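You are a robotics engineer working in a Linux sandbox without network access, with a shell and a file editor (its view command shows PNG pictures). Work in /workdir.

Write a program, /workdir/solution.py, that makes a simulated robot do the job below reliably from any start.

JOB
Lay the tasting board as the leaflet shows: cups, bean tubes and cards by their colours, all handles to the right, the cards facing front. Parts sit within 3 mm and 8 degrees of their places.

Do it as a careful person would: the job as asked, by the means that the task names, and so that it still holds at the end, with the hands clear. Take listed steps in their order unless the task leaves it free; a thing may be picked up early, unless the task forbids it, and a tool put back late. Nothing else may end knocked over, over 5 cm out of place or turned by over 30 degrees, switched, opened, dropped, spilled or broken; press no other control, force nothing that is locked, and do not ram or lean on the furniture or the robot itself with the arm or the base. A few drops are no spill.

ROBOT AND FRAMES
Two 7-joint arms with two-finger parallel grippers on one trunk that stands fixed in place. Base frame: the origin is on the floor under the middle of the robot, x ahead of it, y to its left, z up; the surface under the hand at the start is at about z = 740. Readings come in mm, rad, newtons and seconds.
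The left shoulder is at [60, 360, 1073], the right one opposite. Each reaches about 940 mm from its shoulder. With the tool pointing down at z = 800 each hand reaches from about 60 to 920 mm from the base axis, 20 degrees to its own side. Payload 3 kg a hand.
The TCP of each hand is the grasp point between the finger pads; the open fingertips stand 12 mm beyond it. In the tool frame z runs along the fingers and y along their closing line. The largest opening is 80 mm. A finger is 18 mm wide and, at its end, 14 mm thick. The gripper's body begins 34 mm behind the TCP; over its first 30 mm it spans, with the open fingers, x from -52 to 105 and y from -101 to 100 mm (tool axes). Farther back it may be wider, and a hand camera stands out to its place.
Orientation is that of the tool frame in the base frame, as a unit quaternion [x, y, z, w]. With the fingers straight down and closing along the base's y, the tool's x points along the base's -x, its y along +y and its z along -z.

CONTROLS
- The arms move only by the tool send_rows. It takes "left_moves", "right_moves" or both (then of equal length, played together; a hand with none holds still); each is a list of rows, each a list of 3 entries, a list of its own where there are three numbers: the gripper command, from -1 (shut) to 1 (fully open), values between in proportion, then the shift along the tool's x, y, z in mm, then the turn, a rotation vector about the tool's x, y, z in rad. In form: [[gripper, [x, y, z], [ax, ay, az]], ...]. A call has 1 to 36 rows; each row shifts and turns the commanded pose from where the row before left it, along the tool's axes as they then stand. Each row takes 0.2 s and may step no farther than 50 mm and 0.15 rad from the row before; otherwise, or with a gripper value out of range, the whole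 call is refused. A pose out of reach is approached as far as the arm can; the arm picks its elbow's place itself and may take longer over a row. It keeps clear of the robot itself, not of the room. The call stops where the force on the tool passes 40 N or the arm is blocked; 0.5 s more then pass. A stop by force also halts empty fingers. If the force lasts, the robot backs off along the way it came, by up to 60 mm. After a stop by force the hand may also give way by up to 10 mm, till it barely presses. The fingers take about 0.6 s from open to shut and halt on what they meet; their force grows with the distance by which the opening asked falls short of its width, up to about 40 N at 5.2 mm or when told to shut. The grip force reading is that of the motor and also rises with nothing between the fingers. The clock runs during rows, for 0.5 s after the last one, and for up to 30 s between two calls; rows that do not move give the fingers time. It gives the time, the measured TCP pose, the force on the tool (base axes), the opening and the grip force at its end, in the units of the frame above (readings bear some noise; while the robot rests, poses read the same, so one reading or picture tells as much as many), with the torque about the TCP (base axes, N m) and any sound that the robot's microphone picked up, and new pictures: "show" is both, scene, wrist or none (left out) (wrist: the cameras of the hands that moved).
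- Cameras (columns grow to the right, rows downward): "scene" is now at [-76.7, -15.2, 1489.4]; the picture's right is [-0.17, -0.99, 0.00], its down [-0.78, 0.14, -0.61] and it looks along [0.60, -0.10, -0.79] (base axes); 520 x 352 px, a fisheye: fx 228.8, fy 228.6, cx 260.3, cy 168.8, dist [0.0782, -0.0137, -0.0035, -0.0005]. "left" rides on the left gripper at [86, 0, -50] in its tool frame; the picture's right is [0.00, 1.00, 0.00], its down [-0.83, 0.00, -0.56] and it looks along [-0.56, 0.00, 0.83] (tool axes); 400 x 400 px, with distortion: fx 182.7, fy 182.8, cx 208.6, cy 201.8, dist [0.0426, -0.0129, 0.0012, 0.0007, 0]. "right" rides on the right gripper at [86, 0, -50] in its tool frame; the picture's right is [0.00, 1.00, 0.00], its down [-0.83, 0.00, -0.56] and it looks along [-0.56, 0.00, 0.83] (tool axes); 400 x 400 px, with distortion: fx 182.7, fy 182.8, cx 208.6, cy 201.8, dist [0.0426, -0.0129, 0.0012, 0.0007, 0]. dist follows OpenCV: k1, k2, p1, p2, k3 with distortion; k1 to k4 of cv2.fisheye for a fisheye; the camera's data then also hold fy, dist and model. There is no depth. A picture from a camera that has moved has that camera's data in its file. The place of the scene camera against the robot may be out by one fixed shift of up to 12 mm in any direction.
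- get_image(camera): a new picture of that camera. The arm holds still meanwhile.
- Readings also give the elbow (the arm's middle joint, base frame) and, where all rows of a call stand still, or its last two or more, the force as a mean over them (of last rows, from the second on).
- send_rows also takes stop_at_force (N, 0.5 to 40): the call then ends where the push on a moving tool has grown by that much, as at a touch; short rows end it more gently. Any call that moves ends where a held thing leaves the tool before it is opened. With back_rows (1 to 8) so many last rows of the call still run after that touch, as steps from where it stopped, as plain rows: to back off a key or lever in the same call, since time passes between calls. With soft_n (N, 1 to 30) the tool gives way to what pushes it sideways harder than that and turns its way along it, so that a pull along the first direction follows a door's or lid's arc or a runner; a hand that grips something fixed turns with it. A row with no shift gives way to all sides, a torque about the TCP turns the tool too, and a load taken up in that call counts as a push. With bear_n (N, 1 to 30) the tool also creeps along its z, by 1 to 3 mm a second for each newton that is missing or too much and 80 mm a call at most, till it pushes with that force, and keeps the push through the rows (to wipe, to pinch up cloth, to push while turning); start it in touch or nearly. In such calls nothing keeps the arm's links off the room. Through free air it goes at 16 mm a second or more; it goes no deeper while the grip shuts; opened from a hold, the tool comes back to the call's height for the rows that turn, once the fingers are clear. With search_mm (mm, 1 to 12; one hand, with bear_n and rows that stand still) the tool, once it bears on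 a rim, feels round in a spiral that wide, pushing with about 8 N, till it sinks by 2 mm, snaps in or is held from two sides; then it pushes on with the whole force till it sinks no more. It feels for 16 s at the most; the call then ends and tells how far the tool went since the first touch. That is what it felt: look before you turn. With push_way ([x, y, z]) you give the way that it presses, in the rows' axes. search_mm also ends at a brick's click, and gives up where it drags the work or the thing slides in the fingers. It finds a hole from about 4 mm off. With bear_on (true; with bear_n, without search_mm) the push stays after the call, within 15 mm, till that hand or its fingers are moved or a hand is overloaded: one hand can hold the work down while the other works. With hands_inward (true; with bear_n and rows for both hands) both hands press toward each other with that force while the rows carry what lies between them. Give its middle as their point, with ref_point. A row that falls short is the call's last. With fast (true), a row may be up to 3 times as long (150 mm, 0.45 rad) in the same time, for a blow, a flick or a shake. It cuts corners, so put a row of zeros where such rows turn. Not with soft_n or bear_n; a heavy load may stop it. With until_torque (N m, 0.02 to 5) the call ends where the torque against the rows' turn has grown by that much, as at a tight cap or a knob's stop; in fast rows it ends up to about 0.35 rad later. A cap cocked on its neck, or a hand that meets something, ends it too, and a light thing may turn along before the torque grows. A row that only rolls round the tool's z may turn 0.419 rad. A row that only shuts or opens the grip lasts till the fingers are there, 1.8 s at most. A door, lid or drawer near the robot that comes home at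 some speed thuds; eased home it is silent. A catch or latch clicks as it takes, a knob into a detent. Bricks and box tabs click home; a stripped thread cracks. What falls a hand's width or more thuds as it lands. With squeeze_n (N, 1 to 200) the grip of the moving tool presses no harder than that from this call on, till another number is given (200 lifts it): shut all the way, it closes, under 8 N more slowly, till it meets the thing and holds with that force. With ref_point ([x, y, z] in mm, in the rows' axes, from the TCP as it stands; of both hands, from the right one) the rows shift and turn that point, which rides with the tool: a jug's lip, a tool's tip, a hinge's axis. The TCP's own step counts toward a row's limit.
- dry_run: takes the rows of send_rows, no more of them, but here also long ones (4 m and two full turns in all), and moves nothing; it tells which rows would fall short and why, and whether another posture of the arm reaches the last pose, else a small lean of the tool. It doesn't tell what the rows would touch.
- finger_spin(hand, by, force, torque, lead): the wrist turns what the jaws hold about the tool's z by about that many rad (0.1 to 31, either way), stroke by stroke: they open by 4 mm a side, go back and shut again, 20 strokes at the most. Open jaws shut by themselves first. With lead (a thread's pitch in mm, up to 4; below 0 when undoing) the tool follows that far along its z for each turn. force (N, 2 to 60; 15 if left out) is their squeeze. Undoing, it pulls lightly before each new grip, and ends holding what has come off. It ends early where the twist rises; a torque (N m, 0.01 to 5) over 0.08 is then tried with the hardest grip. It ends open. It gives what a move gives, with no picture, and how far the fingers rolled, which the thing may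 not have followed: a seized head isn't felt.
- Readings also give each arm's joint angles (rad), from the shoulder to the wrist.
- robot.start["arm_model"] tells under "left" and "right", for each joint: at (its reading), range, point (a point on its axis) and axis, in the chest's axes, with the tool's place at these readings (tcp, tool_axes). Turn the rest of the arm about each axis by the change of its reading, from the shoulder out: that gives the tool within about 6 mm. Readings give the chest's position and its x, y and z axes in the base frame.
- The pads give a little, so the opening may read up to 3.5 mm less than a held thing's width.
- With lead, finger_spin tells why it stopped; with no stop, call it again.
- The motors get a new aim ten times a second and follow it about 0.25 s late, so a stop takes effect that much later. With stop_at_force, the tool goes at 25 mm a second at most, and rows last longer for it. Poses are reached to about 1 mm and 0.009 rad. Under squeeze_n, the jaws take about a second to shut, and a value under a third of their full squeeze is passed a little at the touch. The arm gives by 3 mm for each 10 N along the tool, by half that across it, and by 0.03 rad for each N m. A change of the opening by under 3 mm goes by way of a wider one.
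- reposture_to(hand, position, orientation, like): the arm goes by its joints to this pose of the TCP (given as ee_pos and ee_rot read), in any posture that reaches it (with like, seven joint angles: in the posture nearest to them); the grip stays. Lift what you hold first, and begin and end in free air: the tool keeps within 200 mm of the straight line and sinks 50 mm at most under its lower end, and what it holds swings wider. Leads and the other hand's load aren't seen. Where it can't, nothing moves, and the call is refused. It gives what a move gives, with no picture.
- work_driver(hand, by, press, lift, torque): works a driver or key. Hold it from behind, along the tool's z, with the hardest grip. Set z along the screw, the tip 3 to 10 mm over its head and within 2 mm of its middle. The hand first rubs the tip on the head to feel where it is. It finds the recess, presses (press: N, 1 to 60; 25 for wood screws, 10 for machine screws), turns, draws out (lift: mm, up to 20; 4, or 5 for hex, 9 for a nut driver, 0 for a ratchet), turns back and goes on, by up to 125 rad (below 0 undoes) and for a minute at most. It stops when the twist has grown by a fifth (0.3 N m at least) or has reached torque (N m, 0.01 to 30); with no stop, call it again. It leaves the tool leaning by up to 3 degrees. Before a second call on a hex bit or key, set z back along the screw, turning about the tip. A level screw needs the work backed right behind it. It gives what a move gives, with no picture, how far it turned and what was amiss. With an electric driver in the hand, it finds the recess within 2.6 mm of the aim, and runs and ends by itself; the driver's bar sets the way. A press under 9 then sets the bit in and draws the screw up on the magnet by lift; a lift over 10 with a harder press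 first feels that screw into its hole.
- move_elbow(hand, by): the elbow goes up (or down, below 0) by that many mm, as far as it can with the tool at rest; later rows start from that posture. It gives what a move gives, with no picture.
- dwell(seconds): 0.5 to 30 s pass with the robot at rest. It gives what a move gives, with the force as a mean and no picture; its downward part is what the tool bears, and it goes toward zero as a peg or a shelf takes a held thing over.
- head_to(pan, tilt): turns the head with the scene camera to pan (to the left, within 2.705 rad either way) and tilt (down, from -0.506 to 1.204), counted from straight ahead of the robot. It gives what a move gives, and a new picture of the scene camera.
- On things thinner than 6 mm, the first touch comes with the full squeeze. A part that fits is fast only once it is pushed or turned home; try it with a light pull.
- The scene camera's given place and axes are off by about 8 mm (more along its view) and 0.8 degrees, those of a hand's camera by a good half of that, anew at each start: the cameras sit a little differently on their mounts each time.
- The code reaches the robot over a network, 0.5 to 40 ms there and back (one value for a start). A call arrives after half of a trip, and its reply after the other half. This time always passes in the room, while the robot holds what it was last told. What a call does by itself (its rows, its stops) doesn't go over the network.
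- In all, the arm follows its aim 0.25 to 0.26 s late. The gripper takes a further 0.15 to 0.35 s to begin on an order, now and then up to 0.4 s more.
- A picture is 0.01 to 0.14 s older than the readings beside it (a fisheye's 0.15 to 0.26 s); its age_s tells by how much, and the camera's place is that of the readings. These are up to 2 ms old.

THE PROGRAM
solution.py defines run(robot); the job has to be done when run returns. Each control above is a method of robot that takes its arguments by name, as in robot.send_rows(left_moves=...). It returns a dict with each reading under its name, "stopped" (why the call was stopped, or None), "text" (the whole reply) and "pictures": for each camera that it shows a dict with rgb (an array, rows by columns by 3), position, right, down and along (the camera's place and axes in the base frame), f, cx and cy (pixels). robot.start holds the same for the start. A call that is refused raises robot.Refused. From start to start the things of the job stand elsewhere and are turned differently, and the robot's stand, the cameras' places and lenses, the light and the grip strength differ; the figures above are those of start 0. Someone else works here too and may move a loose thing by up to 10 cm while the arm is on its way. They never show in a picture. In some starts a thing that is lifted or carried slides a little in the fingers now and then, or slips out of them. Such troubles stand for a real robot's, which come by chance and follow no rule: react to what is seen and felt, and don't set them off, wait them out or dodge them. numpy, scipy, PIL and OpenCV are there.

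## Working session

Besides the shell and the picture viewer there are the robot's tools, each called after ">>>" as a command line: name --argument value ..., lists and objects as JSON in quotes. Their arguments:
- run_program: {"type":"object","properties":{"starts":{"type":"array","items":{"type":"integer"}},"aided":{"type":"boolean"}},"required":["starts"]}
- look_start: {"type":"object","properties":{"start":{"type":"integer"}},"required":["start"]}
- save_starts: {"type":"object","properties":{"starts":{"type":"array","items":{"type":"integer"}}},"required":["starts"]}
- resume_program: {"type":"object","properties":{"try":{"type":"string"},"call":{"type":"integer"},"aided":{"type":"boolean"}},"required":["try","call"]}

Start 0 reads:
clock: 0.0
left_ee_pos: [597.4, 175.3, 1083.0]
left_ee_rot: [0.0, 1.0, 0.0, 0.0]
left_force: [0.2, 0.3, 0.4]
left_moment: [-0.02, -0.01, 0.02]
left_width: 80.3
left_finger_force: 0.1
left_joint angles: [0.222, 0.054, 0.112, 1.972, -0.007, 1.117, 0.337]
left_elbow: [155.1, 328.8, 1384.0]
right_ee_pos: [472.0, -277.0, 1052.9]
right_ee_rot: [0.0, 1.0, 0.0, 0.0]
right_force: [-1.0, -0.6, -0.5]
right_moment: [0.02, 0.01, 0.02]
right_width: 80.2
right_finger_force: 0.1
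right_joint angles: [0.101, -0.367, 0.093, 2.505, 0.038, 1.002, 0.168]
right_elbow: [24.4, -356.2, 1396.4]
chest position: [-0.1, 0.0, 1073.2]
chest axes: [[1.0, 0.0004, 0.0], [-0.0004, 1.0, 0.0], [0.0, 0.0, 1.0]]
head pan, tilt: [-0.173, 0.911]
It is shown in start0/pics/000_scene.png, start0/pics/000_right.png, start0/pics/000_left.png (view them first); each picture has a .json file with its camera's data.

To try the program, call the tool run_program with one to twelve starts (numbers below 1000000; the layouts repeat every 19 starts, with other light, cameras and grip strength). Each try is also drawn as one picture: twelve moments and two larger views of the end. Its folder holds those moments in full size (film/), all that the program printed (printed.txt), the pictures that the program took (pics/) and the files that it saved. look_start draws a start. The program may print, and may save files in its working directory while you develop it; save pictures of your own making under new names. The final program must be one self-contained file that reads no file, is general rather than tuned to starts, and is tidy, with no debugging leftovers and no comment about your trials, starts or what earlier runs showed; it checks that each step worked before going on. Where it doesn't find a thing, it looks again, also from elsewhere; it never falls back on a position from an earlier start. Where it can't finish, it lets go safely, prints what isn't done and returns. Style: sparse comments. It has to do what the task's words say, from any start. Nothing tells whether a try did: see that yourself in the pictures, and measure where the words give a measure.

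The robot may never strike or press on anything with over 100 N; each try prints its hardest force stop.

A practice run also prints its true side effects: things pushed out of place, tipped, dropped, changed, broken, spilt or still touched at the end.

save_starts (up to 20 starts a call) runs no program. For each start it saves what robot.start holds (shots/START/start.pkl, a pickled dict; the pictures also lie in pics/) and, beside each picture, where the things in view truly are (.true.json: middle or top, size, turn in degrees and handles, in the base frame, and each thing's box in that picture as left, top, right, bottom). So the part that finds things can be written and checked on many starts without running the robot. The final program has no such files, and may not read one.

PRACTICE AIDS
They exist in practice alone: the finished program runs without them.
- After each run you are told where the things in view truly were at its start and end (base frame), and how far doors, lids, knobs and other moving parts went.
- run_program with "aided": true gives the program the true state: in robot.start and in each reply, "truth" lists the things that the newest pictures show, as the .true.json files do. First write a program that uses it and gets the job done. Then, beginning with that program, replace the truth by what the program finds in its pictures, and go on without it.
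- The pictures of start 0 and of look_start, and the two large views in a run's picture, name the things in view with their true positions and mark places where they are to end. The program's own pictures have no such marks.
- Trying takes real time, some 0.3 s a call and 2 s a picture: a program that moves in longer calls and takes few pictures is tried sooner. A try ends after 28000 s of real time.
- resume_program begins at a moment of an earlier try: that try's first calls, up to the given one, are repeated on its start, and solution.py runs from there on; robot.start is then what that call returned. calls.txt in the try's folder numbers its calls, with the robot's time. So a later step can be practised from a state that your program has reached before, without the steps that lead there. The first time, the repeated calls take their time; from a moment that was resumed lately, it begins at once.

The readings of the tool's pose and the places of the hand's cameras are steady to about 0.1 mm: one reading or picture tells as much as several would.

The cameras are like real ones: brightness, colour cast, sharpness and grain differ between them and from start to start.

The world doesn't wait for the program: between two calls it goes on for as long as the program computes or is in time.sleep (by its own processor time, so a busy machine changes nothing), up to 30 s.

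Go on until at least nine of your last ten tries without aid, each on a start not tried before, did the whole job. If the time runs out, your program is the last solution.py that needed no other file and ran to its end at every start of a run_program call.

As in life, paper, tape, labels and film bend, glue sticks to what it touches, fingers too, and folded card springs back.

```bash
cd /workdir; ls -laR . | head -60; cat start0/pics/*.json; nproc; free -g; python3 -c "import sys, numpy, scipy, cv2, PIL; print(sys.version, numpy.__version__, scipy.__version__, cv2.__version__, PIL.__version__)"
```

```text
.:
total 16
drwxr-xr-x  4 agent agent 4096 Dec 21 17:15 .
drwxr-xr-x 22 root  root  4096 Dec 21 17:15 ..
drwxr-xr-x  2 agent agent 4096 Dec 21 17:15 pics
drwxr-xr-x  3 agent agent 4096 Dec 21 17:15 start0

./pics:
total 8
drwxr-xr-x 2 agent agent 4096 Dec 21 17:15 .
drwxr-xr-x 4 agent agent 4096 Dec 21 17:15 ..

./start0:
total 12
drwxr-xr-x 3 agent agent 4096 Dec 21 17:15 .
drwxr-xr-x 4 agent agent 4096 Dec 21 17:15 ..
drwxr-xr-x 2 agent agent 4096 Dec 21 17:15 pics

./start0/pics:
total 696
drwxr-xr-x 2 agent agent   4096 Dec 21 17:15 .
drwxr-xr-x 3 agent agent   4096 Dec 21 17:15 ..
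-rw-r--r-- 1 agent agent    273 Jan  1  1970 000_left.json
-rw-r--r-- 1 agent agent 210885 Jan  1  1970 000_left.png
-rw-r--r-- 1 agent agent    270 Jan  1  1970 000_right.json
-rw-r--r-- 1 agent agent 200907 Jan  1  1970 000_right.png
-rw-r--r-- 1 agent agent    274 Jan  1  1970 000_scene.json
-rw-r--r-- 1 agent agent 272636 Jan  1  1970 000_scene.png
{"position": [511.8, 176.2, 1133.8], "right": [-0.0002, 1.0, -0.0003], "down": [0.8269, 0.0004, 0.5623], "along": [0.5623, -0.0001, -0.8269], "f": 182.7, "cx": 208.6, "cy": 201.8, "fy": 182.8, "dist": [0.0426, -0.0129, 0.0012, 0.0007, 0], "model": "radial", "age_s": 0.041}{"position": [385.8, -276.5, 1103.8], "right": [-0.0005, 1.0, -0.0004], "down": [0.8269, 0.0007, 0.5623], "along": [0.5623, 0.0, -0.8269], "f": 182.7, "cx": 208.6, "cy": 201.8, "fy": 182.8, "dist": [0.0426, -0.0129, 0.0012, 0.0007, 0], "model": "radial", "age_s": 0.022}{"position": [-76.7, -15.2, 1489.4], "right": [-0.171, -0.9853, 0.0], "down": [-0.7789, 0.1352, -0.6124], "along": [0.6034, -0.1047, -0.7905], "f": 228.8, "cx": 260.3, "cy": 168.8, "fy": 228.6, "dist": [0.0782, -0.0137, -0.0035, -0.0005], "model": "fisheye", "age_s": 0.238}2
               total        used        free      shared  buff/cache   available
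Mem:               3           0           3           0           0           3
Swap:              0           0           0
3.13.15 (main, Aug  5 2026, 12:25:43) [GCC 15.3.0] 2.3.5 1.16.1 4.12.0 12.3.0
```

View /workdir/start0/pics/000_scene.png

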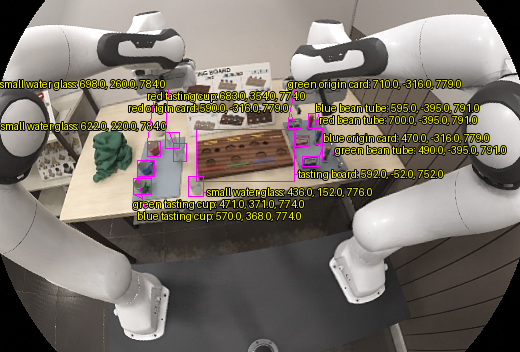

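View /workdir/start0/pics/000_right.png

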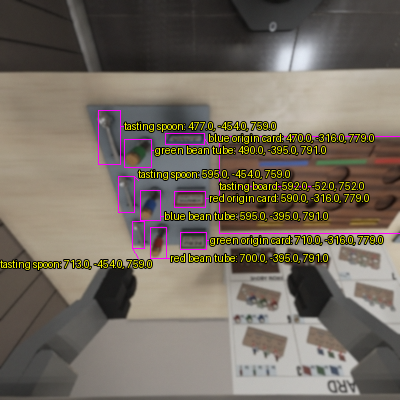

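View /workdir/start0/pics/000_left.png

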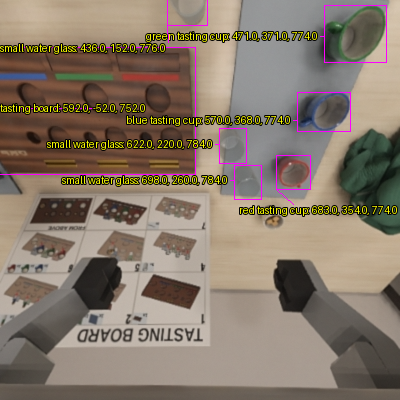

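>>> save_starts --starts '[0,1,2,3,4,5,6,7,8,9,10,11,12,13,14,15,16,17,18]'

```text
shots/0: start.pkl, pics/000_scene.true.json, pics/000_right.true.json, pics/000_left.true.json
shots/1: start.pkl, pics/000_scene.true.json, pics/000_right.true.json, pics/000_left.true.json
shots/2: start.pkl, pics/000_scene.true.json, pics/000_right.true.json, pics/000_left.true.json
shots/3: start.pkl, pics/000_scene.true.json, pics/000_right.true.json, pics/000_left.true.json
shots/4: start.pkl, pics/000_scene.true.json, pics/000_right.true.json, pics/000_left.true.json
shots/5: start.pkl, pics/000_scene.true.json, pics/000_right.true.json, pics/000_left.true.json
shots/6: start.pkl, pics/000_scene.true.json, pics/000_right.true.json, pics/000_left.true.json
shots/7: start.pkl, pics/000_scene.true.json, pics/000_right.true.json, pics/000_left.true.json
shots/8: start.pkl, pics/000_scene.true.json, pics/000_right.true.json, pics/000_left.true.json
shots/9: start.pkl, pics/000_scene.true.json, pics/000_right.true.json, pics/000_left.true.json
shots/10: start.pkl, pics/000_scene.true.json, pics/000_right.true.json, pics/000_left.true.json
shots/11: start.pkl, pics/000_scene.true.json, pics/000_right.true.json, pics/000_left.true.json
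shots/12: start.pkl, pics/000_scene.true.json, pics/000_right.true.json, pics/000_left.true.json
shots/13: start.pkl, pics/000_scene.true.json, pics/000_right.true.json, pics/000_left.true.json
shots/14: start.pkl, pics/000_scene.true.json, pics/000_right.true.json, pics/000_left.true.json
shots/15: start.pkl, pics/000_scene.true.json, pics/000_right.true.json, pics/000_left.true.json
shots/16: start.pkl, pics/000_scene.true.json, pics/000_right.true.json, pics/000_left.true.json
shots/17: start.pkl, pics/000_scene.true.json, pics/000_right.true.json, pics/000_left.true.json
shots/18: start.pkl, pics/000_scene.true.json, pics/000_right.true.json, pics/000_left.true.json
```

>>> look_start --start 1

```text
clock: 0.0
left_ee_pos: [548.2, 105.0, 1029.4]
left_ee_rot: [0.0, 1.0, 0.0, 0.0]
left_force: [-0.3, -0.5, -0.4]
left_moment: [0.01, -0.02, 0.02]
left_width: 80.0
left_finger_force: 0.0
left_joint angles: [0.37, 0.054, 0.113, 2.115, -0.007, 0.974, 0.487]
left_elbow: [148.2, 316.5, 1386.3]
right_ee_pos: [555.3, -341.9, 991.5]
right_ee_rot: [0.0, 1.0, 0.0, 0.0]
right_force: [-0.1, -0.2, -0.4]
right_moment: [0.02, -0.02, -0.02]
right_width: 79.8
right_finger_force: 0.0
right_joint angles: [0.038, -0.052, -0.002, 2.351, 0.0, 0.841, 0.037]
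right_elbow: [125.1, -357.3, 1394.1]
chest position: [0.2, -0.0, 1072.8]
chest axes: [[1.0, 0.0004, 0.0], [-0.0004, 1.0, 0.0], [0.0, 0.0, 1.0]]
head pan, tilt: [0.136, 0.958]
pictures: runs/002_start1/pics/000_scene.png, runs/002_start1/pics/000_right.png, runs/002_start1/pics/000_left.png
```

```bash
cd /workdir; ls shots/0 shots/0/pics; cat shots/0/pics/*.true.json; python3 -c "
import pickle
s=pickle.load(open('shots/0/start.pkl','rb'))
for k,v in s.items():
    if k=='pictures':
        for c,p in v.items(): print(c,{a:(b if a!='rgb' else b.shape) for a,b in p.items()})
    else: print(k,':',repr(v))
"
```

```text
shots/0:
pics
start.pkl

shots/0/pics:
000_left.json
000_left.png
000_left.true.json
000_right.json
000_right.png
000_right.true.json
000_scene.json
000_scene.png
000_scene.true.json
{"time_s": 0.0, "things": [{"name": "tasting board", "centre": [592.0, -52.0, 752.0], "size": [400.0, 210.0, 24.0], "yaw": -89.0, "tilt": 0, "foot_top_z": [740.0, 764.0], "box": [-2, 47, 195, 174]}, {"name": "red origin card", "centre": [590.0, -316.0, 779.0], "size": [60.0, 2.0, 62.0], "yaw": -90.0, "tilt": 0, "foot_top_z": [748.0, 810.0]}, {"name": "red bean tube", "centre": [700.0, -395.0, 791.0], "size": [22.0, 22.0, 86.0], "yaw": -90.0, "tilt": 0, "foot_top_z": [748.0, 834.0]}, {"name": "small water glass", "centre": [622.0, 220.0, 784.0], "size": [47.0, 46.0, 72.0], "yaw": 174.0, "tilt": 0, "foot_top_z": [748.0, 820.0], "box": [219, 128, 246, 163]}, {"name": "red tasting cup", "centre": [683.0, 354.0, 774.0], "size": [74.0, 55.0, 52.0], "yaw": 35.0, "tilt": 0, "foot_top_z": [748.0, 800.0], "box": [276, 155, 310, 189]}, {"name": "tasting spoon", "centre": [477.0, -454.0, 759.0], "size": [92.0, 17.0, 6.0], "yaw": 0.0, "tilt": 0, "foot_top_z": [756.0, 761.0]}, {"name": "green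 origin card", "centre": [710.0, -316.0, 779.0], "size": [60.0, 2.0, 62.0], "yaw": -90.0, "tilt": 0, "foot_top_z": [748.0, 810.0]}, {"name": "green bean tube", "centre": [490.0, -395.0, 791.0], "size": [22.0, 22.0, 86.0], "yaw": -90.0, "tilt": 0, "foot_top_z": [748.0, 834.0]}, {"name": "small water glass", "centre": [698.0, 260.0, 784.0], "size": [47.0, 46.0, 72.0], "yaw": -35.0, "tilt": 0, "foot_top_z": [748.0, 820.0], "box": [234, 165, 261, 199]}, {"name": "green tasting cup", "centre": [471.0, 371.0, 774.0], "size": [74.0, 55.0, 52.0], "yaw": -108.0, "tilt": 0, "foot_top_z": [748.0, 800.0], "box": [324, 5, 386, 62]}, {"name": "tasting spoon", "centre": [595.0, -454.0, 759.0], "size": [92.0, 17.0, 6.0], "yaw": 0.0, "tilt": 0, "foot_top_z": [756.0, 761.0]}, {"name": "blue origin card", "centre": [470.0, -316.0, 779.0], "size": [60.0, 2.0, 62.0], "yaw": -90.0, "tilt": 0, "foot_top_z": [748.0, 810.0]}, {"name": "blue bean tube", "centre": [595.0, -395.0, 791.0], "size": [22.0, 22.0, 86.0], "yaw": -90.0, "tilt": 0, "foot_top_z": [748.0, 834.0]}, {"name": "small water glass", "centre": [436.0, 152.0, 776.0], "size": [47.0, 46.0, 72.0], "yaw": -162.0, "tilt": 0, "foot_top_z": [740.0, 812.0], "box": [167, -9, 207, 25]}, {"name": "blue tasting cup", "centre": [570.0, 368.0, 774.0], "size": [74.0, 55.0, 52.0], "yaw": -58.0, "tilt": 0, "foot_top_z": [748.0, 800.0], "box": [297, 92, 350, 131]}, {"name": "tasting spoon", "centre": [713.0, -454.0, 759.0], "size": [92.0, 17.0, 6.0], "yaw": 0.0, "tilt": 0, "foot_top_z": [756.0, 761.0]}]}{"time_s": 0.0, "things": [{"name": "tasting board", "centre": [592.0, -52.0, 752.0], "size": [400.0, 210.0, 24.0], "yaw": -89.0, "tilt": 0, "foot_top_z": [740.0, 764.0], "box": [219, 136, 420, 233]}, {"name": "red origin card", "centre": [590.0, -316.0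, 779.0], "size": [60.0, 2.0, 62.0], "yaw": -90.0, "tilt": 0, "foot_top_z": [748.0, 810.0], "box": [174, 191, 205, 207]}, {"name": "red bean tube", "centre": [700.0, -395.0, 791.0], "size": [22.0, 22.0, 86.0], "yaw": -90.0, "tilt": 0, "foot_top_z": [748.0, 834.0], "box": [150, 227, 166, 258]}, {"name": "small water glass", "centre": [622.0, 220.0, 784.0], "size": [47.0, 46.0, 72.0], "yaw": 174.0, "tilt": 0, "foot_top_z": [748.0, 820.0]}, {"name": "red tasting cup", "centre": [683.0, 354.0, 774.0], "size": [74.0, 55.0, 52.0], "yaw": 35.0, "tilt": 0, "foot_top_z": [748.0, 800.0]}, {"name": "tasting spoon", "centre": [477.0, -454.0, 759.0], "size": [92.0, 17.0, 6.0], "yaw": 0.0, "tilt": 0, "foot_top_z": [756.0, 761.0], "box": [98, 110, 120, 164]}, {"name": "green origin card", "centre": [710.0, -316.0, 779.0], "size": [60.0, 2.0, 62.0], "yaw": -90.0, "tilt": 0, "foot_top_z": [748.0, 810.0], "box": [180, 232, 206, 249]}, {"name": "green bean tube", "centre": [490.0, -395.0, 791.0], "size": [22.0, 22.0, 86.0], "yaw": -90.0, "tilt": 0, "foot_top_z": [748.0, 834.0], "box": [124, 139, 151, 167]}, {"name": "small water glass", "centre": [698.0, 260.0, 784.0], "size": [47.0, 46.0, 72.0], "yaw": -35.0, "tilt": 0, "foot_top_z": [748.0, 820.0]}, {"name": "green tasting cup", "centre": [471.0, 371.0, 774.0], "size": [74.0, 55.0, 52.0], "yaw": -108.0, "tilt": 0, "foot_top_z": [748.0, 800.0]}, {"name": "tasting spoon", "centre": [595.0, -454.0, 759.0], "size": [92.0, 17.0, 6.0], "yaw": 0.0, "tilt": 0, "foot_top_z": [756.0, 761.0], "box": [118, 176, 134, 212]}, {"name": "blue origin card", "centre": [470.0, -316.0, 779.0], "size": [60.0, 2.0, 62.0], "yaw": -90.0, "tilt": 0, "foot_top_z": [748.0, 810.0], "box": [165, 133, 204, 144]}, {"name": "blue bean tube", "centre": [595.0, -395.0, 791.0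], "size": [22.0, 22.0, 86.0], "yaw": -90.0, "tilt": 0, "foot_top_z": [748.0, 834.0], "box": [140, 190, 160, 220]}, {"name": "small water glass", "centre": [436.0, 152.0, 776.0], "size": [47.0, 46.0, 72.0], "yaw": -162.0, "tilt": 0, "foot_top_z": [740.0, 812.0]}, {"name": "blue tasting cup", "centre": [570.0, 368.0, 774.0], "size": [74.0, 55.0, 52.0], "yaw": -58.0, "tilt": 0, "foot_top_z": [748.0, 800.0]}, {"name": "tasting spoon", "centre": [713.0, -454.0, 759.0], "size": [92.0, 17.0, 6.0], "yaw": 0.0, "tilt": 0, "foot_top_z": [756.0, 761.0], "box": [132, 221, 144, 248]}]}{"time_s": 0.0, "things": [{"name": "tasting board", "centre": [592.0, -52.0, 752.0], "size": [400.0, 210.0, 24.0], "yaw": -89.0, "tilt": 0, "foot_top_z": [740.0, 764.0], "box": [196, 129, 294, 181]}, {"name": "red origin card", "centre": [590.0, -316.0, 779.0], "size": [60.0, 2.0, 62.0], "yaw": -90.0, "tilt": 0, "foot_top_z": [748.0, 810.0], "box": [295, 135, 309, 146]}, {"name": "red bean tube", "centre": [700.0, -395.0, 791.0], "size": [22.0, 22.0, 86.0], "yaw": -90.0, "tilt": 0, "foot_top_z": [748.0, 834.0], "box": [308, 113, 315, 128]}, {"name": "small water glass", "centre": [622.0, 220.0, 784.0], "size": [47.0, 46.0, 72.0], "yaw": 174.0, "tilt": 0, "foot_top_z": [748.0, 820.0], "box": [173, 143, 186, 161]}, {"name": "red tasting cup", "centre": [683.0, 354.0, 774.0], "size": [74.0, 55.0, 52.0], "yaw": 35.0, "tilt": 0, "foot_top_z": [748.0, 800.0], "box": [147, 141, 160, 156]}, {"name": "tasting spoon", "centre": [477.0, -454.0, 759.0], "size": [92.0, 17.0, 6.0], "yaw": 0.0, "tilt": 0, "foot_top_z": [756.0, 761.0]}, {"name": "green origin card", "centre": [710.0, -316.0, 779.0], "size": [60.0, 2.0, 62.0], "yaw": -90.0, "tilt": 0, "foot_top_z": [748.0, 810.0], "box": [288, 119, 301, 128]}, {"name":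 "green bean tube", "centre": [490.0, -395.0, 791.0], "size": [22.0, 22.0, 86.0], "yaw": -90.0, "tilt": 0, "foot_top_z": [748.0, 834.0], "box": [322, 145, 331, 161]}, {"name": "small water glass", "centre": [698.0, 260.0, 784.0], "size": [47.0, 46.0, 72.0], "yaw": -35.0, "tilt": 0, "foot_top_z": [748.0, 820.0], "box": [165, 132, 179, 148]}, {"name": "green tasting cup", "centre": [471.0, 371.0, 774.0], "size": [74.0, 55.0, 52.0], "yaw": -108.0, "tilt": 0, "foot_top_z": [748.0, 800.0], "box": [133, 178, 151, 194]}, {"name": "tasting spoon", "centre": [595.0, -454.0, 759.0], "size": [92.0, 17.0, 6.0], "yaw": 0.0, "tilt": 0, "foot_top_z": [756.0, 761.0]}, {"name": "blue origin card", "centre": [470.0, -316.0, 779.0], "size": [60.0, 2.0, 62.0], "yaw": -90.0, "tilt": 0, "foot_top_z": [748.0, 810.0], "box": [302, 156, 319, 166]}, {"name": "blue bean tube", "centre": [595.0, -395.0, 791.0], "size": [22.0, 22.0, 86.0], "yaw": -90.0, "tilt": 0, "foot_top_z": [748.0, 834.0], "box": [315, 128, 322, 144]}, {"name": "small water glass", "centre": [436.0, 152.0, 776.0], "size": [47.0, 46.0, 72.0], "yaw": -162.0, "tilt": 0, "foot_top_z": [740.0, 812.0], "box": [188, 176, 203, 196]}, {"name": "blue tasting cup", "centre": [570.0, 368.0, 774.0], "size": [74.0, 55.0, 52.0], "yaw": -58.0, "tilt": 0, "foot_top_z": [748.0, 800.0], "box": [137, 160, 154, 176]}, {"name": "tasting spoon", "centre": [713.0, -454.0, 759.0], "size": [92.0, 17.0, 6.0], "yaw": 0.0, "tilt": 0, "foot_top_z": [756.0, 761.0]}]}stopped : None
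text : 'clock: 0.0\nleft_ee_pos: [597.4, 175.3, 1083.0]\nleft_ee_rot: [0.0, 1.0, 0.0, 0.0]\nleft_force: [0.2, 0.3, 0.4]\nleft_moment: [-0.02, -0.01, 0.02]\nleft_width: 80.3\nleft_finger_force: 0.1\nleft_joint angles: [0.222, 0.054, 0.112, 1.972, -0.007, 1.117, 0.337]\nleft_elbow: [155.1, 328.8, 1384.0]\nright_ee_pos: [472.0, -277.0, 1052.9]\nright_ee_rot: [0.0, 1.0, 0.0, 0.0]\nright_force: [-1.0, -0.6, -0.5]\nright_moment: [0.02, 0.01, 0.02]\nright_width: 80.2\nright_finger_force: 0.1\nright_joint angles: [0.101, -0.367, 0.093, 2.505, 0.038, 1.002, 0.168]\nright_elbow: [24.4, -356.2, 1396.4]\nchest position: [-0.1, 0.0, 1073.2]\nchest axes: [[1.0, 0.0004, 0.0], [-0.0004, 1.0, 0.0], [0.0, 0.0, 1.0]]\nhead pan, tilt: [-0.173, 0.911]'
clock : 0.0
left_ee_pos : [597.4, 175.3, 1083.0]
left_ee_rot : [0.0, 1.0, 0.0, 0.0]
left_force : [0.2, 0.3, 0.4]
left_moment : [-0.02, -0.01, 0.02]
left_width : 80.3
left_finger_force : 0.1
left_joint angles : [0.222, 0.054, 0.112, 1.972, -0.007, 1.117, 0.337]
left_elbow : [155.1, 328.8, 1384.0]
right_ee_pos : [472.0, -277.0, 1052.9]
right_ee_rot : [0.0, 1.0, 0.0, 0.0]
right_force : [-1.0, -0.6, -0.5]
right_moment : [0.02, 0.01, 0.02]
right_width : 80.2
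right_finger_force : 0.1
right_joint angles : [0.101, -0.367, 0.093, 2.505, 0.038, 1.002, 0.168]
right_elbow : [24.4, -356.2, 1396.4]
chest position : [-0.1, 0.0, 1073.2]
chest axes : [[1.0, 0.0004, 0.0], [-0.0004, 1.0, 0.0], [0.0, 0.0, 1.0]]
head pan, tilt : [-0.173, 0.911]
scene {'position': array([ -76.7,  -15.2, 1489.4]), 'right': array([-0.171 , -0.9853,  0.    ]), 'down': array([-0.7789,  0.1352, -0.6124]), 'along': array([ 0.6034, -0.1047, -0.7905]), 'f': 228.8, 'cx': 260.3, 'cy': 168.8, 'fy': 228.6, 'dist': array([ 0.0782, -0.0137, -0.0035, -0.0005]), 'model': 'fisheye', 'age_s': 0.238, 'rgb': (352, 520, 3)}
right {'position': array([ 385.8, -276.5, 1103.8]), 'right': array([-5.e-04,  1.e+00, -4.e-04]), 'down': array([8.269e-01, 7.000e-04, 5.623e-01]), 'along': array([ 0.5623,  0.    , -0.8269]), 'f': 182.7, 'cx': 208.6, 'cy': 201.8, 'fy': 182.8, 'dist': array([ 0.0426, -0.0129,  0.0012,  0.0007,  0.    ]), 'model': 'radial', 'age_s': 0.022, 'rgb': (400, 400, 3)}
left {'position': array([ 511.8,  176.2, 1133.8]), 'right': array([-2.e-04,  1.e+00, -3.e-04]), 'down': array([8.269e-01, 4.000e-04, 5.623e-01]), 'along': array([ 5.623e-01, -1.000e-04, -8.269e-01]), 'f': 182.7, 'cx': 208.6, 'cy': 201.8, 'fy': 182.8, 'dist': array([ 0.0426, -0.0129,  0.0012,  0.0007,  0.    ]), 'model': 'radial', 'age_s': 0.041, 'rgb': (400, 400, 3)}
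arm_model : {'left': {'at': [0.22218, 0.05323, 0.11083, 1.97152, -0.00663, 1.11701, 0.33615], 'range': [[-2.86234, 2.86234], [-1.72788, 1.72788], [-2.86234, 2.86234], [0.10472, 3.03687], [-2.86234, 2.86234], [-0.57596, 3.12414], [-3.64774, 2.07694]], 'point': [[60.0, 360.0, 0.0], [60.0, 360.0, 0.0], [76.4, 356.3, 315.6], [154.3, 329.3, 311.2], [514.5, 204.2, 217.0], [514.5, 204.2, 217.0], [597.5, 175.2, 110.0]], 'axis': [[0.0, 0.0, -1.0], [0.2204, 0.9754, 0.0], [-0.052, 0.0117, -0.9986], [0.3268, 0.9451, -0.0059], [-0.8486, 0.2962, 0.4384], [0.3295, 0.9441, 0.0], [0.0, 0.0, 1.0]], 'slides': [False, False, False, False, False, False, False], 'tcp': [597.5, 175.2, 10.0], 'tool_axes': [[-1.0, -0.0003, 0.0], [-0.0003, 1.0, 0.0], [0.0, 0.0, -1.0]]}, 'right': {'at': [0.10193, -0.36634, 0.0925, 2.50507, 0.0391, 1.00182, 0.16685], 'range': [[-2.86234, 2.86234], [-1.72788, 1.72788], [-2.86234, 2.86234], [0.10472, 3.03687], [-2.86234, 2.86234], [-0.57596, 3.12414], [-3.64774, 2.07694]], 'point': [[60.0, -360.0, 0.0], [60.0, -360.0, 0.0], [-52.6, -371.5, 295.0], [22.9, -356.1, 324.5], [385.2, -291.7, 187.0], [385.2, -291.7, 187.0], [471.9, -277.1, 80.0]], 'axis': [[0.0, 0.0, 1.0], [-0.1018, 0.9948, 0.0], [-0.3563, -0.0365, 0.9337], [-0.1872, 0.9818, -0.0331], [0.8307, 0.1402, -0.5388], [-0.1665, 0.986, -0.0002], [0.0, -0.0002, -1.0]], 'slides': [False, False, False, False, False, False, False], 'tcp': [471.9, -277.1, -20.0], 'tool_axes': [[-1.0, -0.0004, 0.0], [-0.0004, 1.0, -0.0002], [0.0, -0.0002, -1.0]]}}
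```

```bash
cd /workdir; mkdir -p v; python3 -c "
from PIL import Image
for c in ['scene','left','right']:
    im=Image.open(f'shots/0/pics/000_{c}.png'); im=im.resize((im.width*3,im.height*3),Image.BICUBIC)
    if c!='scene': im=im.rotate(180)
    im.save(f'v/{c}.png')
"
```

```text
(no output)
```

View /workdir/v/scene.png

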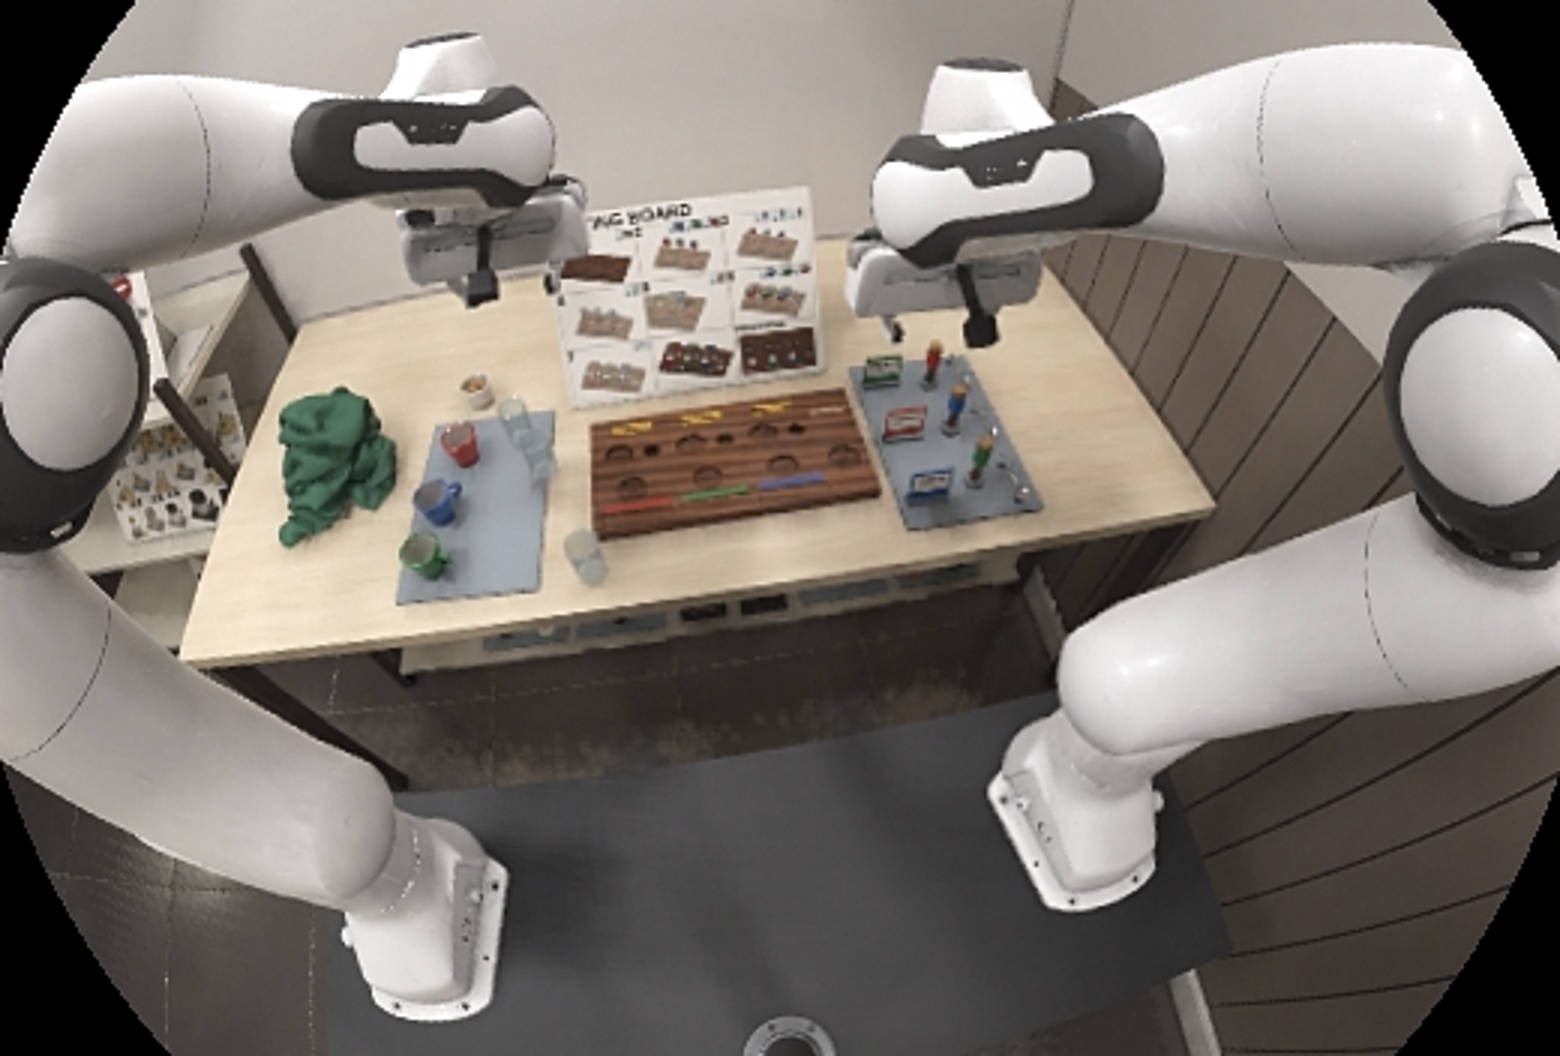

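View /workdir/v/left.png

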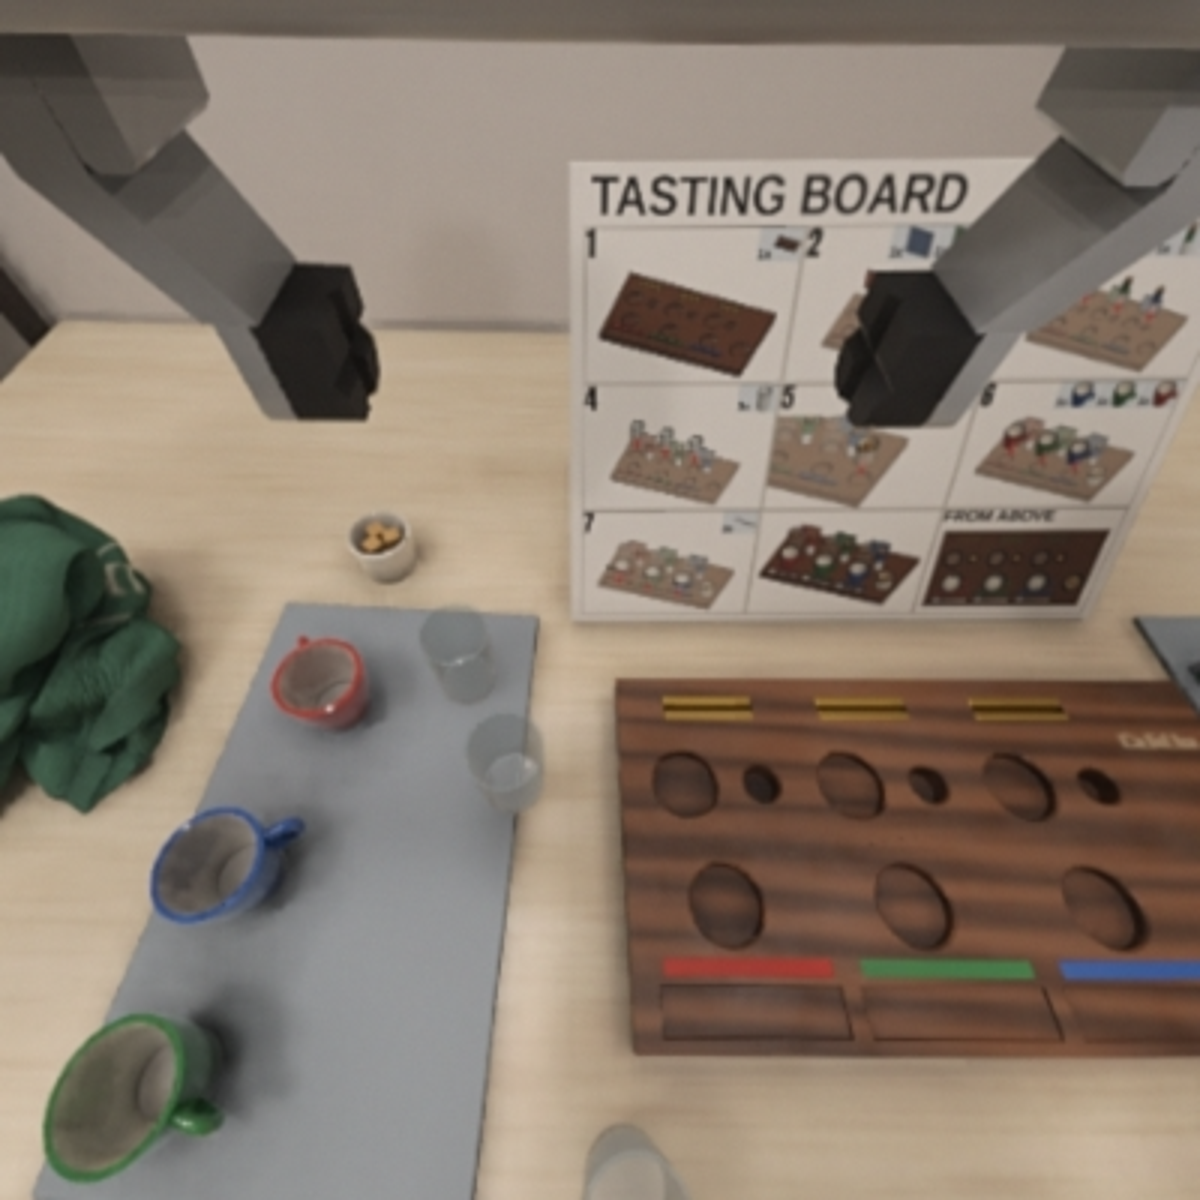

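View /workdir/v/right.png

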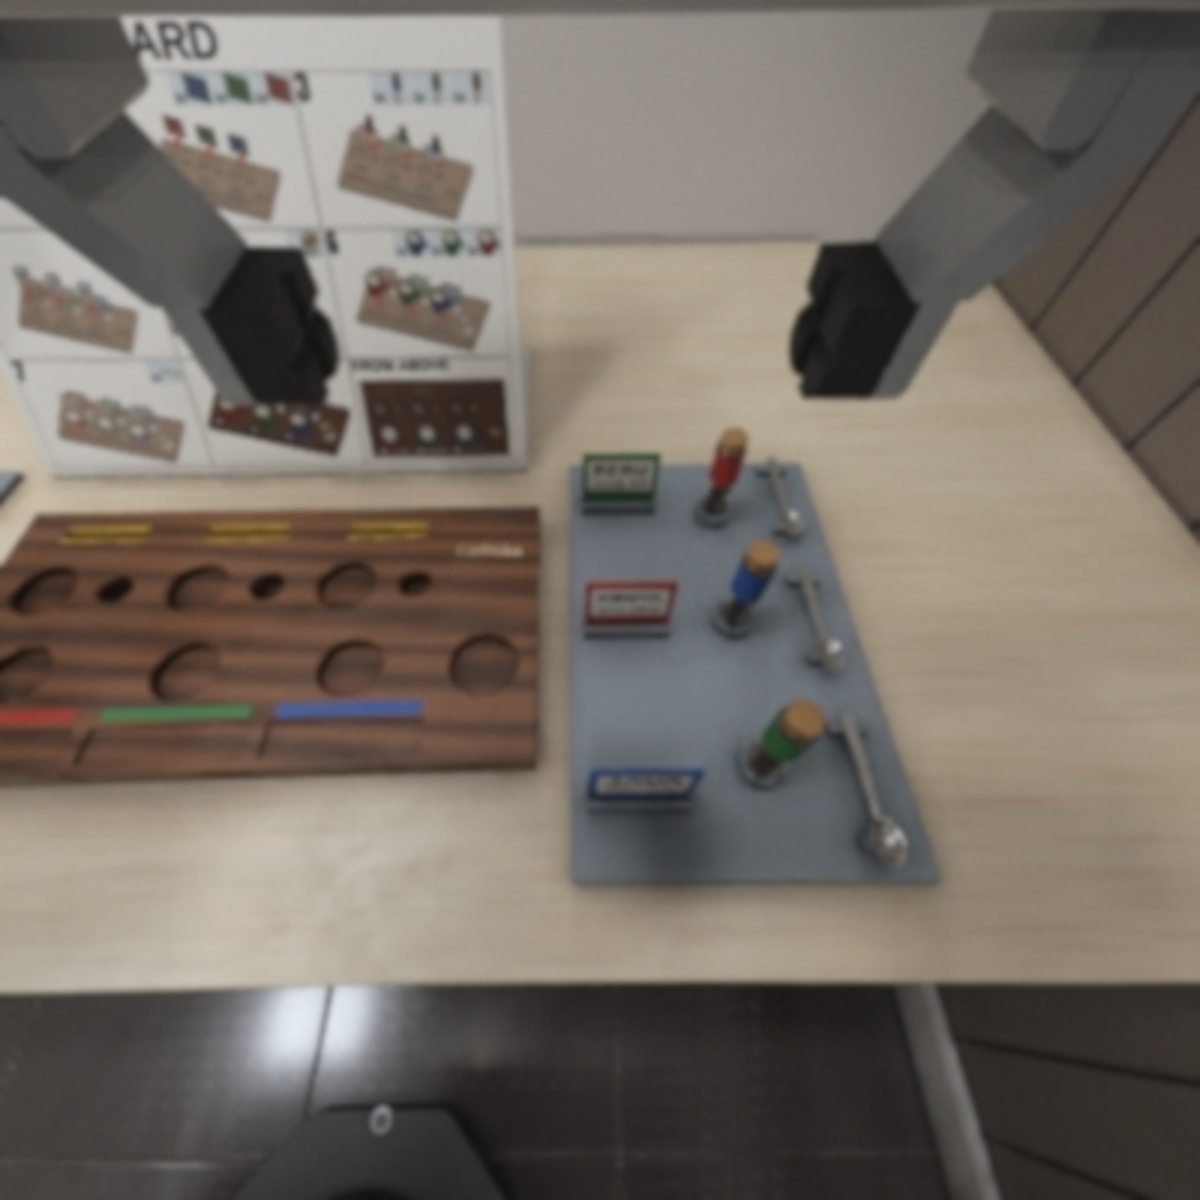

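```bash
cd /workdir; python3 -c "
from PIL import Image, ImageDraw
for part,rng in enumerate([range(0,9),range(9,19)]):
    W=Image.new('RGB',(3*600,4*330))
    for k,s in enumerate(rng):
        im=Image.open(f'shots/{s}/pics/000_scene.png').crop((60,30,460,250)).resize((600,330),Image.BICUBIC)
        ImageDraw.Draw(im).text((5,5),str(s),fill=(255,0,0),font_size=24)
        W.paste(im,((k%3)*600,(k//3)*330))
    W.save(f'v/all{part}.png')
"
python3 -c "
import json
for s in range(19):
    T=json.load(open(f'/workdir/shots/{s}/pics/000_scene.true.json'))['things']
    print('==',s)
    print('; '.join(f\"{t['name'].replace('tasting ','').replace('origin ','').replace('bean ','').replace('small water ','')} {t['centre'][0]:.0f},{t['centre'][1]:.0f},{t['centre'][2]:.0f} y{t['yaw']:.0f}\"+(f\" t{t['tilt']}\" if t['tilt'] else '') for t in sorted(T,key=lambda t:t['name'].split()[-1])))
    print(set((t['name'].split()[-1],tuple(t['size'])) for t in T)) if s<3 else 0
"
```

```text
== 0
board 592,-52,752 y-89; red card 590,-316,779 y-90; green card 710,-316,779 y-90; blue card 470,-316,779 y-90; red cup 683,354,774 y35; green cup 471,371,774 y-108; blue cup 570,368,774 y-58; glass 622,220,784 y174; glass 698,260,784 y-35; glass 436,152,776 y-162; spoon 477,-454,759 y0; spoon 595,-454,759 y0; spoon 713,-454,759 y0; red tube 700,-395,791 y-90; green tube 490,-395,791 y-90; blue tube 595,-395,791 y-90
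{('card', (60.0, 2.0, 62.0)), ('glass', (47.0, 46.0, 72.0)), ('board', (400.0, 210.0, 24.0)), ('spoon', (92.0, 17.0, 6.0)), ('cup', (74.0, 55.0, 52.0)), ('tube', (22.0, 22.0, 86.0))}
== 1
board 556,25,752 y-91; red card 527,-260,779 y-89; green card 647,-259,779 y-89; blue card 407,-261,779 y-89; red cup 610,394,774 y-70; green cup 421,394,774 y-105; blue cup 520,395,774 y-55; glass 388,31,776 y-65; glass 709,267,784 y77; glass 508,517,776 y-62; spoon 415,-399,759 y1; spoon 533,-398,759 y1; spoon 651,-396,759 y1; red tube 638,-338,791 y-89; green tube 428,-340,791 y-89; blue tube 533,-339,791 y-89
{('card', (60.0, 2.0, 62.0)), ('glass', (47.0, 46.0, 72.0)), ('board', (400.0, 210.0, 24.0)), ('spoon', (92.0, 17.0, 6.0)), ('cup', (74.0, 55.0, 52.0)), ('tube', (22.0, 22.0, 86.0))}
== 2
board 469,-44,752 y-91; red card 482,-323,779 y-86; green card 602,-315,779 y-86; blue card 363,-330,779 y-86; red cup 550,365,774 y-70; green cup 361,365,774 y-105; blue cup 460,366,774 y-55; glass 335,265,784 y37; glass 521,273,784 y177; glass 316,94,776 y-80; spoon 378,-468,759 y4; spoon 496,-460,759 y4; spoon 614,-453,759 y4; red tube 597,-395,791 y-86; green tube 388,-408,791 y-86; blue tube 492,-401,791 y-86
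{('card', (60.0, 2.0, 62.0)), ('glass', (47.0, 46.0, 72.0)), ('board', (400.0, 210.0, 24.0)), ('spoon', (92.0, 17.0, 6.0)), ('cup', (74.0, 55.0, 52.0)), ('tube', (22.0, 22.0, 86.0))}
== 3
board 591,111,752 y-93; red card 575,-171,779 y-87; green card 695,-164,779 y-87; blue card 456,-178,779 y-87; red cup 662,493,774 y-69; green cup 472,489,774 y-104; blue cup 572,492,774 y-54; glass 429,253,776 y164; glass 695,375,784 y64; glass 438,382,784 y109; spoon 471,-315,759 y3; spoon 589,-308,759 y3; spoon 706,-301,759 y3; red tube 690,-243,791 y-87; green tube 480,-256,791 y-87; blue tube 585,-250,791 y-87
== 4
board 458,-84,752 y-90; red card 445,-347,779 y-88; green card 565,-343,779 y-88; blue card 325,-350,779 y-88; red cup 510,294,774 y-70; green cup 332,278,774 y-94; blue cup 420,295,774 y-55; glass 499,202,784 y148; glass 297,100,776 y-108; glass 292,-92,776 y84; spoon 335,-488,759 y2; spoon 453,-484,759 y2; spoon 571,-481,759 y2; red tube 557,-423,791 y-88; green tube 347,-428,791 y-88; blue tube 452,-425,791 y-88
== 5
board 529,24,752 y-91; red card 543,-246,779 y-92; green card 663,-250,779 y-92; blue card 423,-241,779 y-92; red cup 590,410,774 y-102; green cup 395,410,774 y-104; blue cup 494,413,774 y-54; glass 743,366,776 y-45; glass 467,312,784 y-176; glass 574,308,784 y38; spoon 426,-380,759 y-2; spoon 543,-384,759 y-2; spoon 661,-388,759 y-2; red tube 670,-345,791 y-151; green tube 441,-321,791 y-92; blue tube 546,-325,791 y-92
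== 6
board 660,-38,752 y-86; red card 635,-316,779 y-91; green card 755,-318,779 y-91; blue card 515,-313,779 y-91; red cup 697,359,774 y-70; green cup 502,347,774 y-83; blue cup 607,359,774 y-55; glass 488,139,761 y-13 t87; glass 491,52,776 y-150; glass 674,257,784 y-90; spoon 520,-451,759 y-1; spoon 638,-454,759 y-1; spoon 756,-456,759 y-1; red tube 744,-397,791 y-91; green tube 534,-393,791 y-91; blue tube 639,-395,791 y-91
== 7
board 653,21,752 y-93; red card 617,-268,779 y-90; green card 737,-268,779 y-90; blue card 497,-269,779 y-90; red cup 700,428,774 y-65; green cup 512,410,774 y-100; blue cup 611,420,774 y-50; glass 524,309,784 y-85; glass 622,318,784 y156; glass 478,194,776 y-15; spoon 505,-407,759 y0; spoon 623,-406,759 y0; spoon 741,-406,759 y0; red tube 728,-347,791 y-90; green tube 518,-348,791 y-90; blue tube 623,-347,791 y-90
== 8
board 494,-56,752 y-90; red card 490,-316,779 y-90; green card 610,-316,779 y-90; blue card 370,-316,779 y-90; red cup 546,353,774 y-68; green cup 357,344,774 y-103; blue cup 456,350,774 y-53; glass 408,230,784 y-35; glass 337,-90,776 y173; glass 719,216,776 y-127; spoon 377,-454,759 y0; spoon 495,-454,759 y0; spoon 613,-454,759 y0; red tube 580,-412,791 y-126; green tube 390,-395,791 y-90; blue tube 495,-395,791 y-90
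== 9
board 481,-7,752 y-90; red card 490,-266,779 y-90; green card 610,-266,779 y-90; blue card 370,-266,779 y-90; red cup 534,402,774 y-70; green cup 345,403,774 y-105; blue cup 444,403,774 y-55; glass 309,294,784 y57; glass 318,146,776 y-6; glass 694,282,776 y-170; spoon 377,-404,759 y0; spoon 495,-404,759 y0; spoon 613,-404,759 y0; red tube 600,-345,791 y-90; green tube 390,-345,791 y-90; blue tube 495,-345,791 y-90
== 10
board 610,-40,752 y-90; red card 600,-322,779 y-89; green card 720,-319,779 y-89; blue card 480,-325,779 y-89; red cup 660,337,774 y-73; green cup 471,347,774 y-108; blue cup 570,343,774 y-58; glass 485,207,784 y15; glass 427,-9,776 y26; glass 631,236,784 y-93; spoon 490,-463,759 y1; spoon 608,-460,759 y1; spoon 726,-457,759 y1; red tube 711,-398,791 y-89; green tube 501,-403,791 y-89; blue tube 606,-401,791 y-89
== 11
board 664,-95,752 y-91; red card 630,-361,779 y-92; green card 750,-364,779 y-92; blue card 510,-358,779 y-92; red cup 709,282,774 y-69; green cup 520,277,774 y-104; blue cup 619,281,774 y-54; glass 534,392,776 y161; glass 812,211,784 y39; glass 722,154,784 y-8; spoon 513,-496,759 y-2; spoon 631,-499,759 y-2; spoon 749,-502,759 y-2; red tube 738,-443,791 y-92; green tube 528,-437,791 y-92; blue tube 633,-440,791 y-92
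== 12
board 513,4,752 y-84; red card 528,-272,779 y-87; green card 648,-266,779 y-87; blue card 408,-278,779 y-87; red cup 610,394,774 y-70; green cup 421,393,774 y-105; blue cup 520,395,774 y-55; glass 788,359,762 y-83 t87; glass 470,581,776 y-165; glass 610,286,784 y-74; spoon 422,-416,759 y3; spoon 540,-410,759 y3; spoon 658,-404,759 y3; red tube 642,-345,791 y-87; green tube 432,-356,791 y-87; blue tube 537,-351,791 y-87
== 13
board 530,118,752 y98; red card 475,-164,779 y-93; green card 595,-169,779 y-93; blue card 355,-159,779 y-93; red cup 560,494,774 y-70; green cup 371,494,774 y-105; blue cup 470,495,774 y-55; glass 334,236,776 y-109; glass 719,493,776 y-139; glass 343,76,776 y118; spoon 356,-297,759 y-3; spoon 474,-302,759 y-3; spoon 591,-307,759 y-3; red tube 581,-248,791 y-93; green tube 371,-238,791 y-93; blue tube 476,-243,791 y-93
== 14
board 610,-40,752 y-90; red card 595,-311,779 y-93; green card 715,-317,779 y-93; blue card 475,-305,779 y-93; red cup 682,349,774 y-68; green cup 472,365,774 y143; blue cup 592,347,774 y-53; glass 448,-132,776 y161; glass 814,217,776 y-65; glass 444,66,776 y23; spoon 475,-443,759 y-3; spoon 593,-449,759 y-3; spoon 711,-455,759 y-3; red tube 701,-395,791 y-93; green tube 491,-385,791 y-93; blue tube 596,-390,791 y-93
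== 15
board 623,-90,752 y99; red card 609,-363,779 y-90; green card 729,-362,779 y-90; blue card 489,-363,779 y-90; red cup 665,309,774 y-73; green cup 476,317,774 y-108; blue cup 575,314,774 y-58; glass 435,179,784 y59; glass 555,212,784 y-93; glass 637,208,784 y-93; spoon 496,-501,759 y0; spoon 614,-501,759 y0; spoon 732,-500,759 y0; red tube 719,-441,791 y-90; green tube 509,-442,791 y-90; blue tube 614,-442,791 y-90
== 16
board 560,60,752 y-90; red card 517,-221,779 y-88; green card 637,-218,779 y-88; blue card 397,-225,779 y-88; red cup 581,456,774 y-69; green cup 380,438,774 y-70; blue cup 491,456,774 y-54; glass 397,-37,776 y-150; glass 376,49,776 y135; glass 380,246,776 y148; spoon 408,-362,759 y2; spoon 526,-359,759 y2; spoon 644,-355,759 y2; red tube 629,-297,791 y-88; green tube 419,-303,791 y-88; blue tube 524,-300,791 y-88
== 17
board 616,-28,752 y-86; red card 587,-325,779 y-87; green card 706,-318,779 y-87; blue card 467,-331,779 y-87; red cup 662,370,774 y-66; green cup 456,356,774 y-100; blue cup 554,366,774 y-50; glass 419,156,776 y-84; glass 560,275,784 y-47; glass 444,81,776 y72; spoon 481,-468,759 y3; spoon 599,-462,759 y3; spoon 717,-456,759 y3; red tube 720,-414,791 y-71; green tube 491,-409,791 y-87; blue tube 596,-403,791 y-87
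== 18
board 559,51,752 y-87; red card 559,-218,779 y-91; green card 679,-219,779 y-91; blue card 439,-217,779 y-91; red cup 610,444,774 y-70; green cup 421,443,774 y-105; blue cup 520,445,774 y-55; glass 381,345,784 y104; glass 393,235,776 y98; glass 555,343,784 y-150; spoon 444,-355,759 y-1; spoon 562,-356,759 y-1; spoon 680,-357,759 y-1; red tube 668,-298,791 y-91; green tube 458,-296,791 y-91; blue tube 563,-297,791 y-91
```

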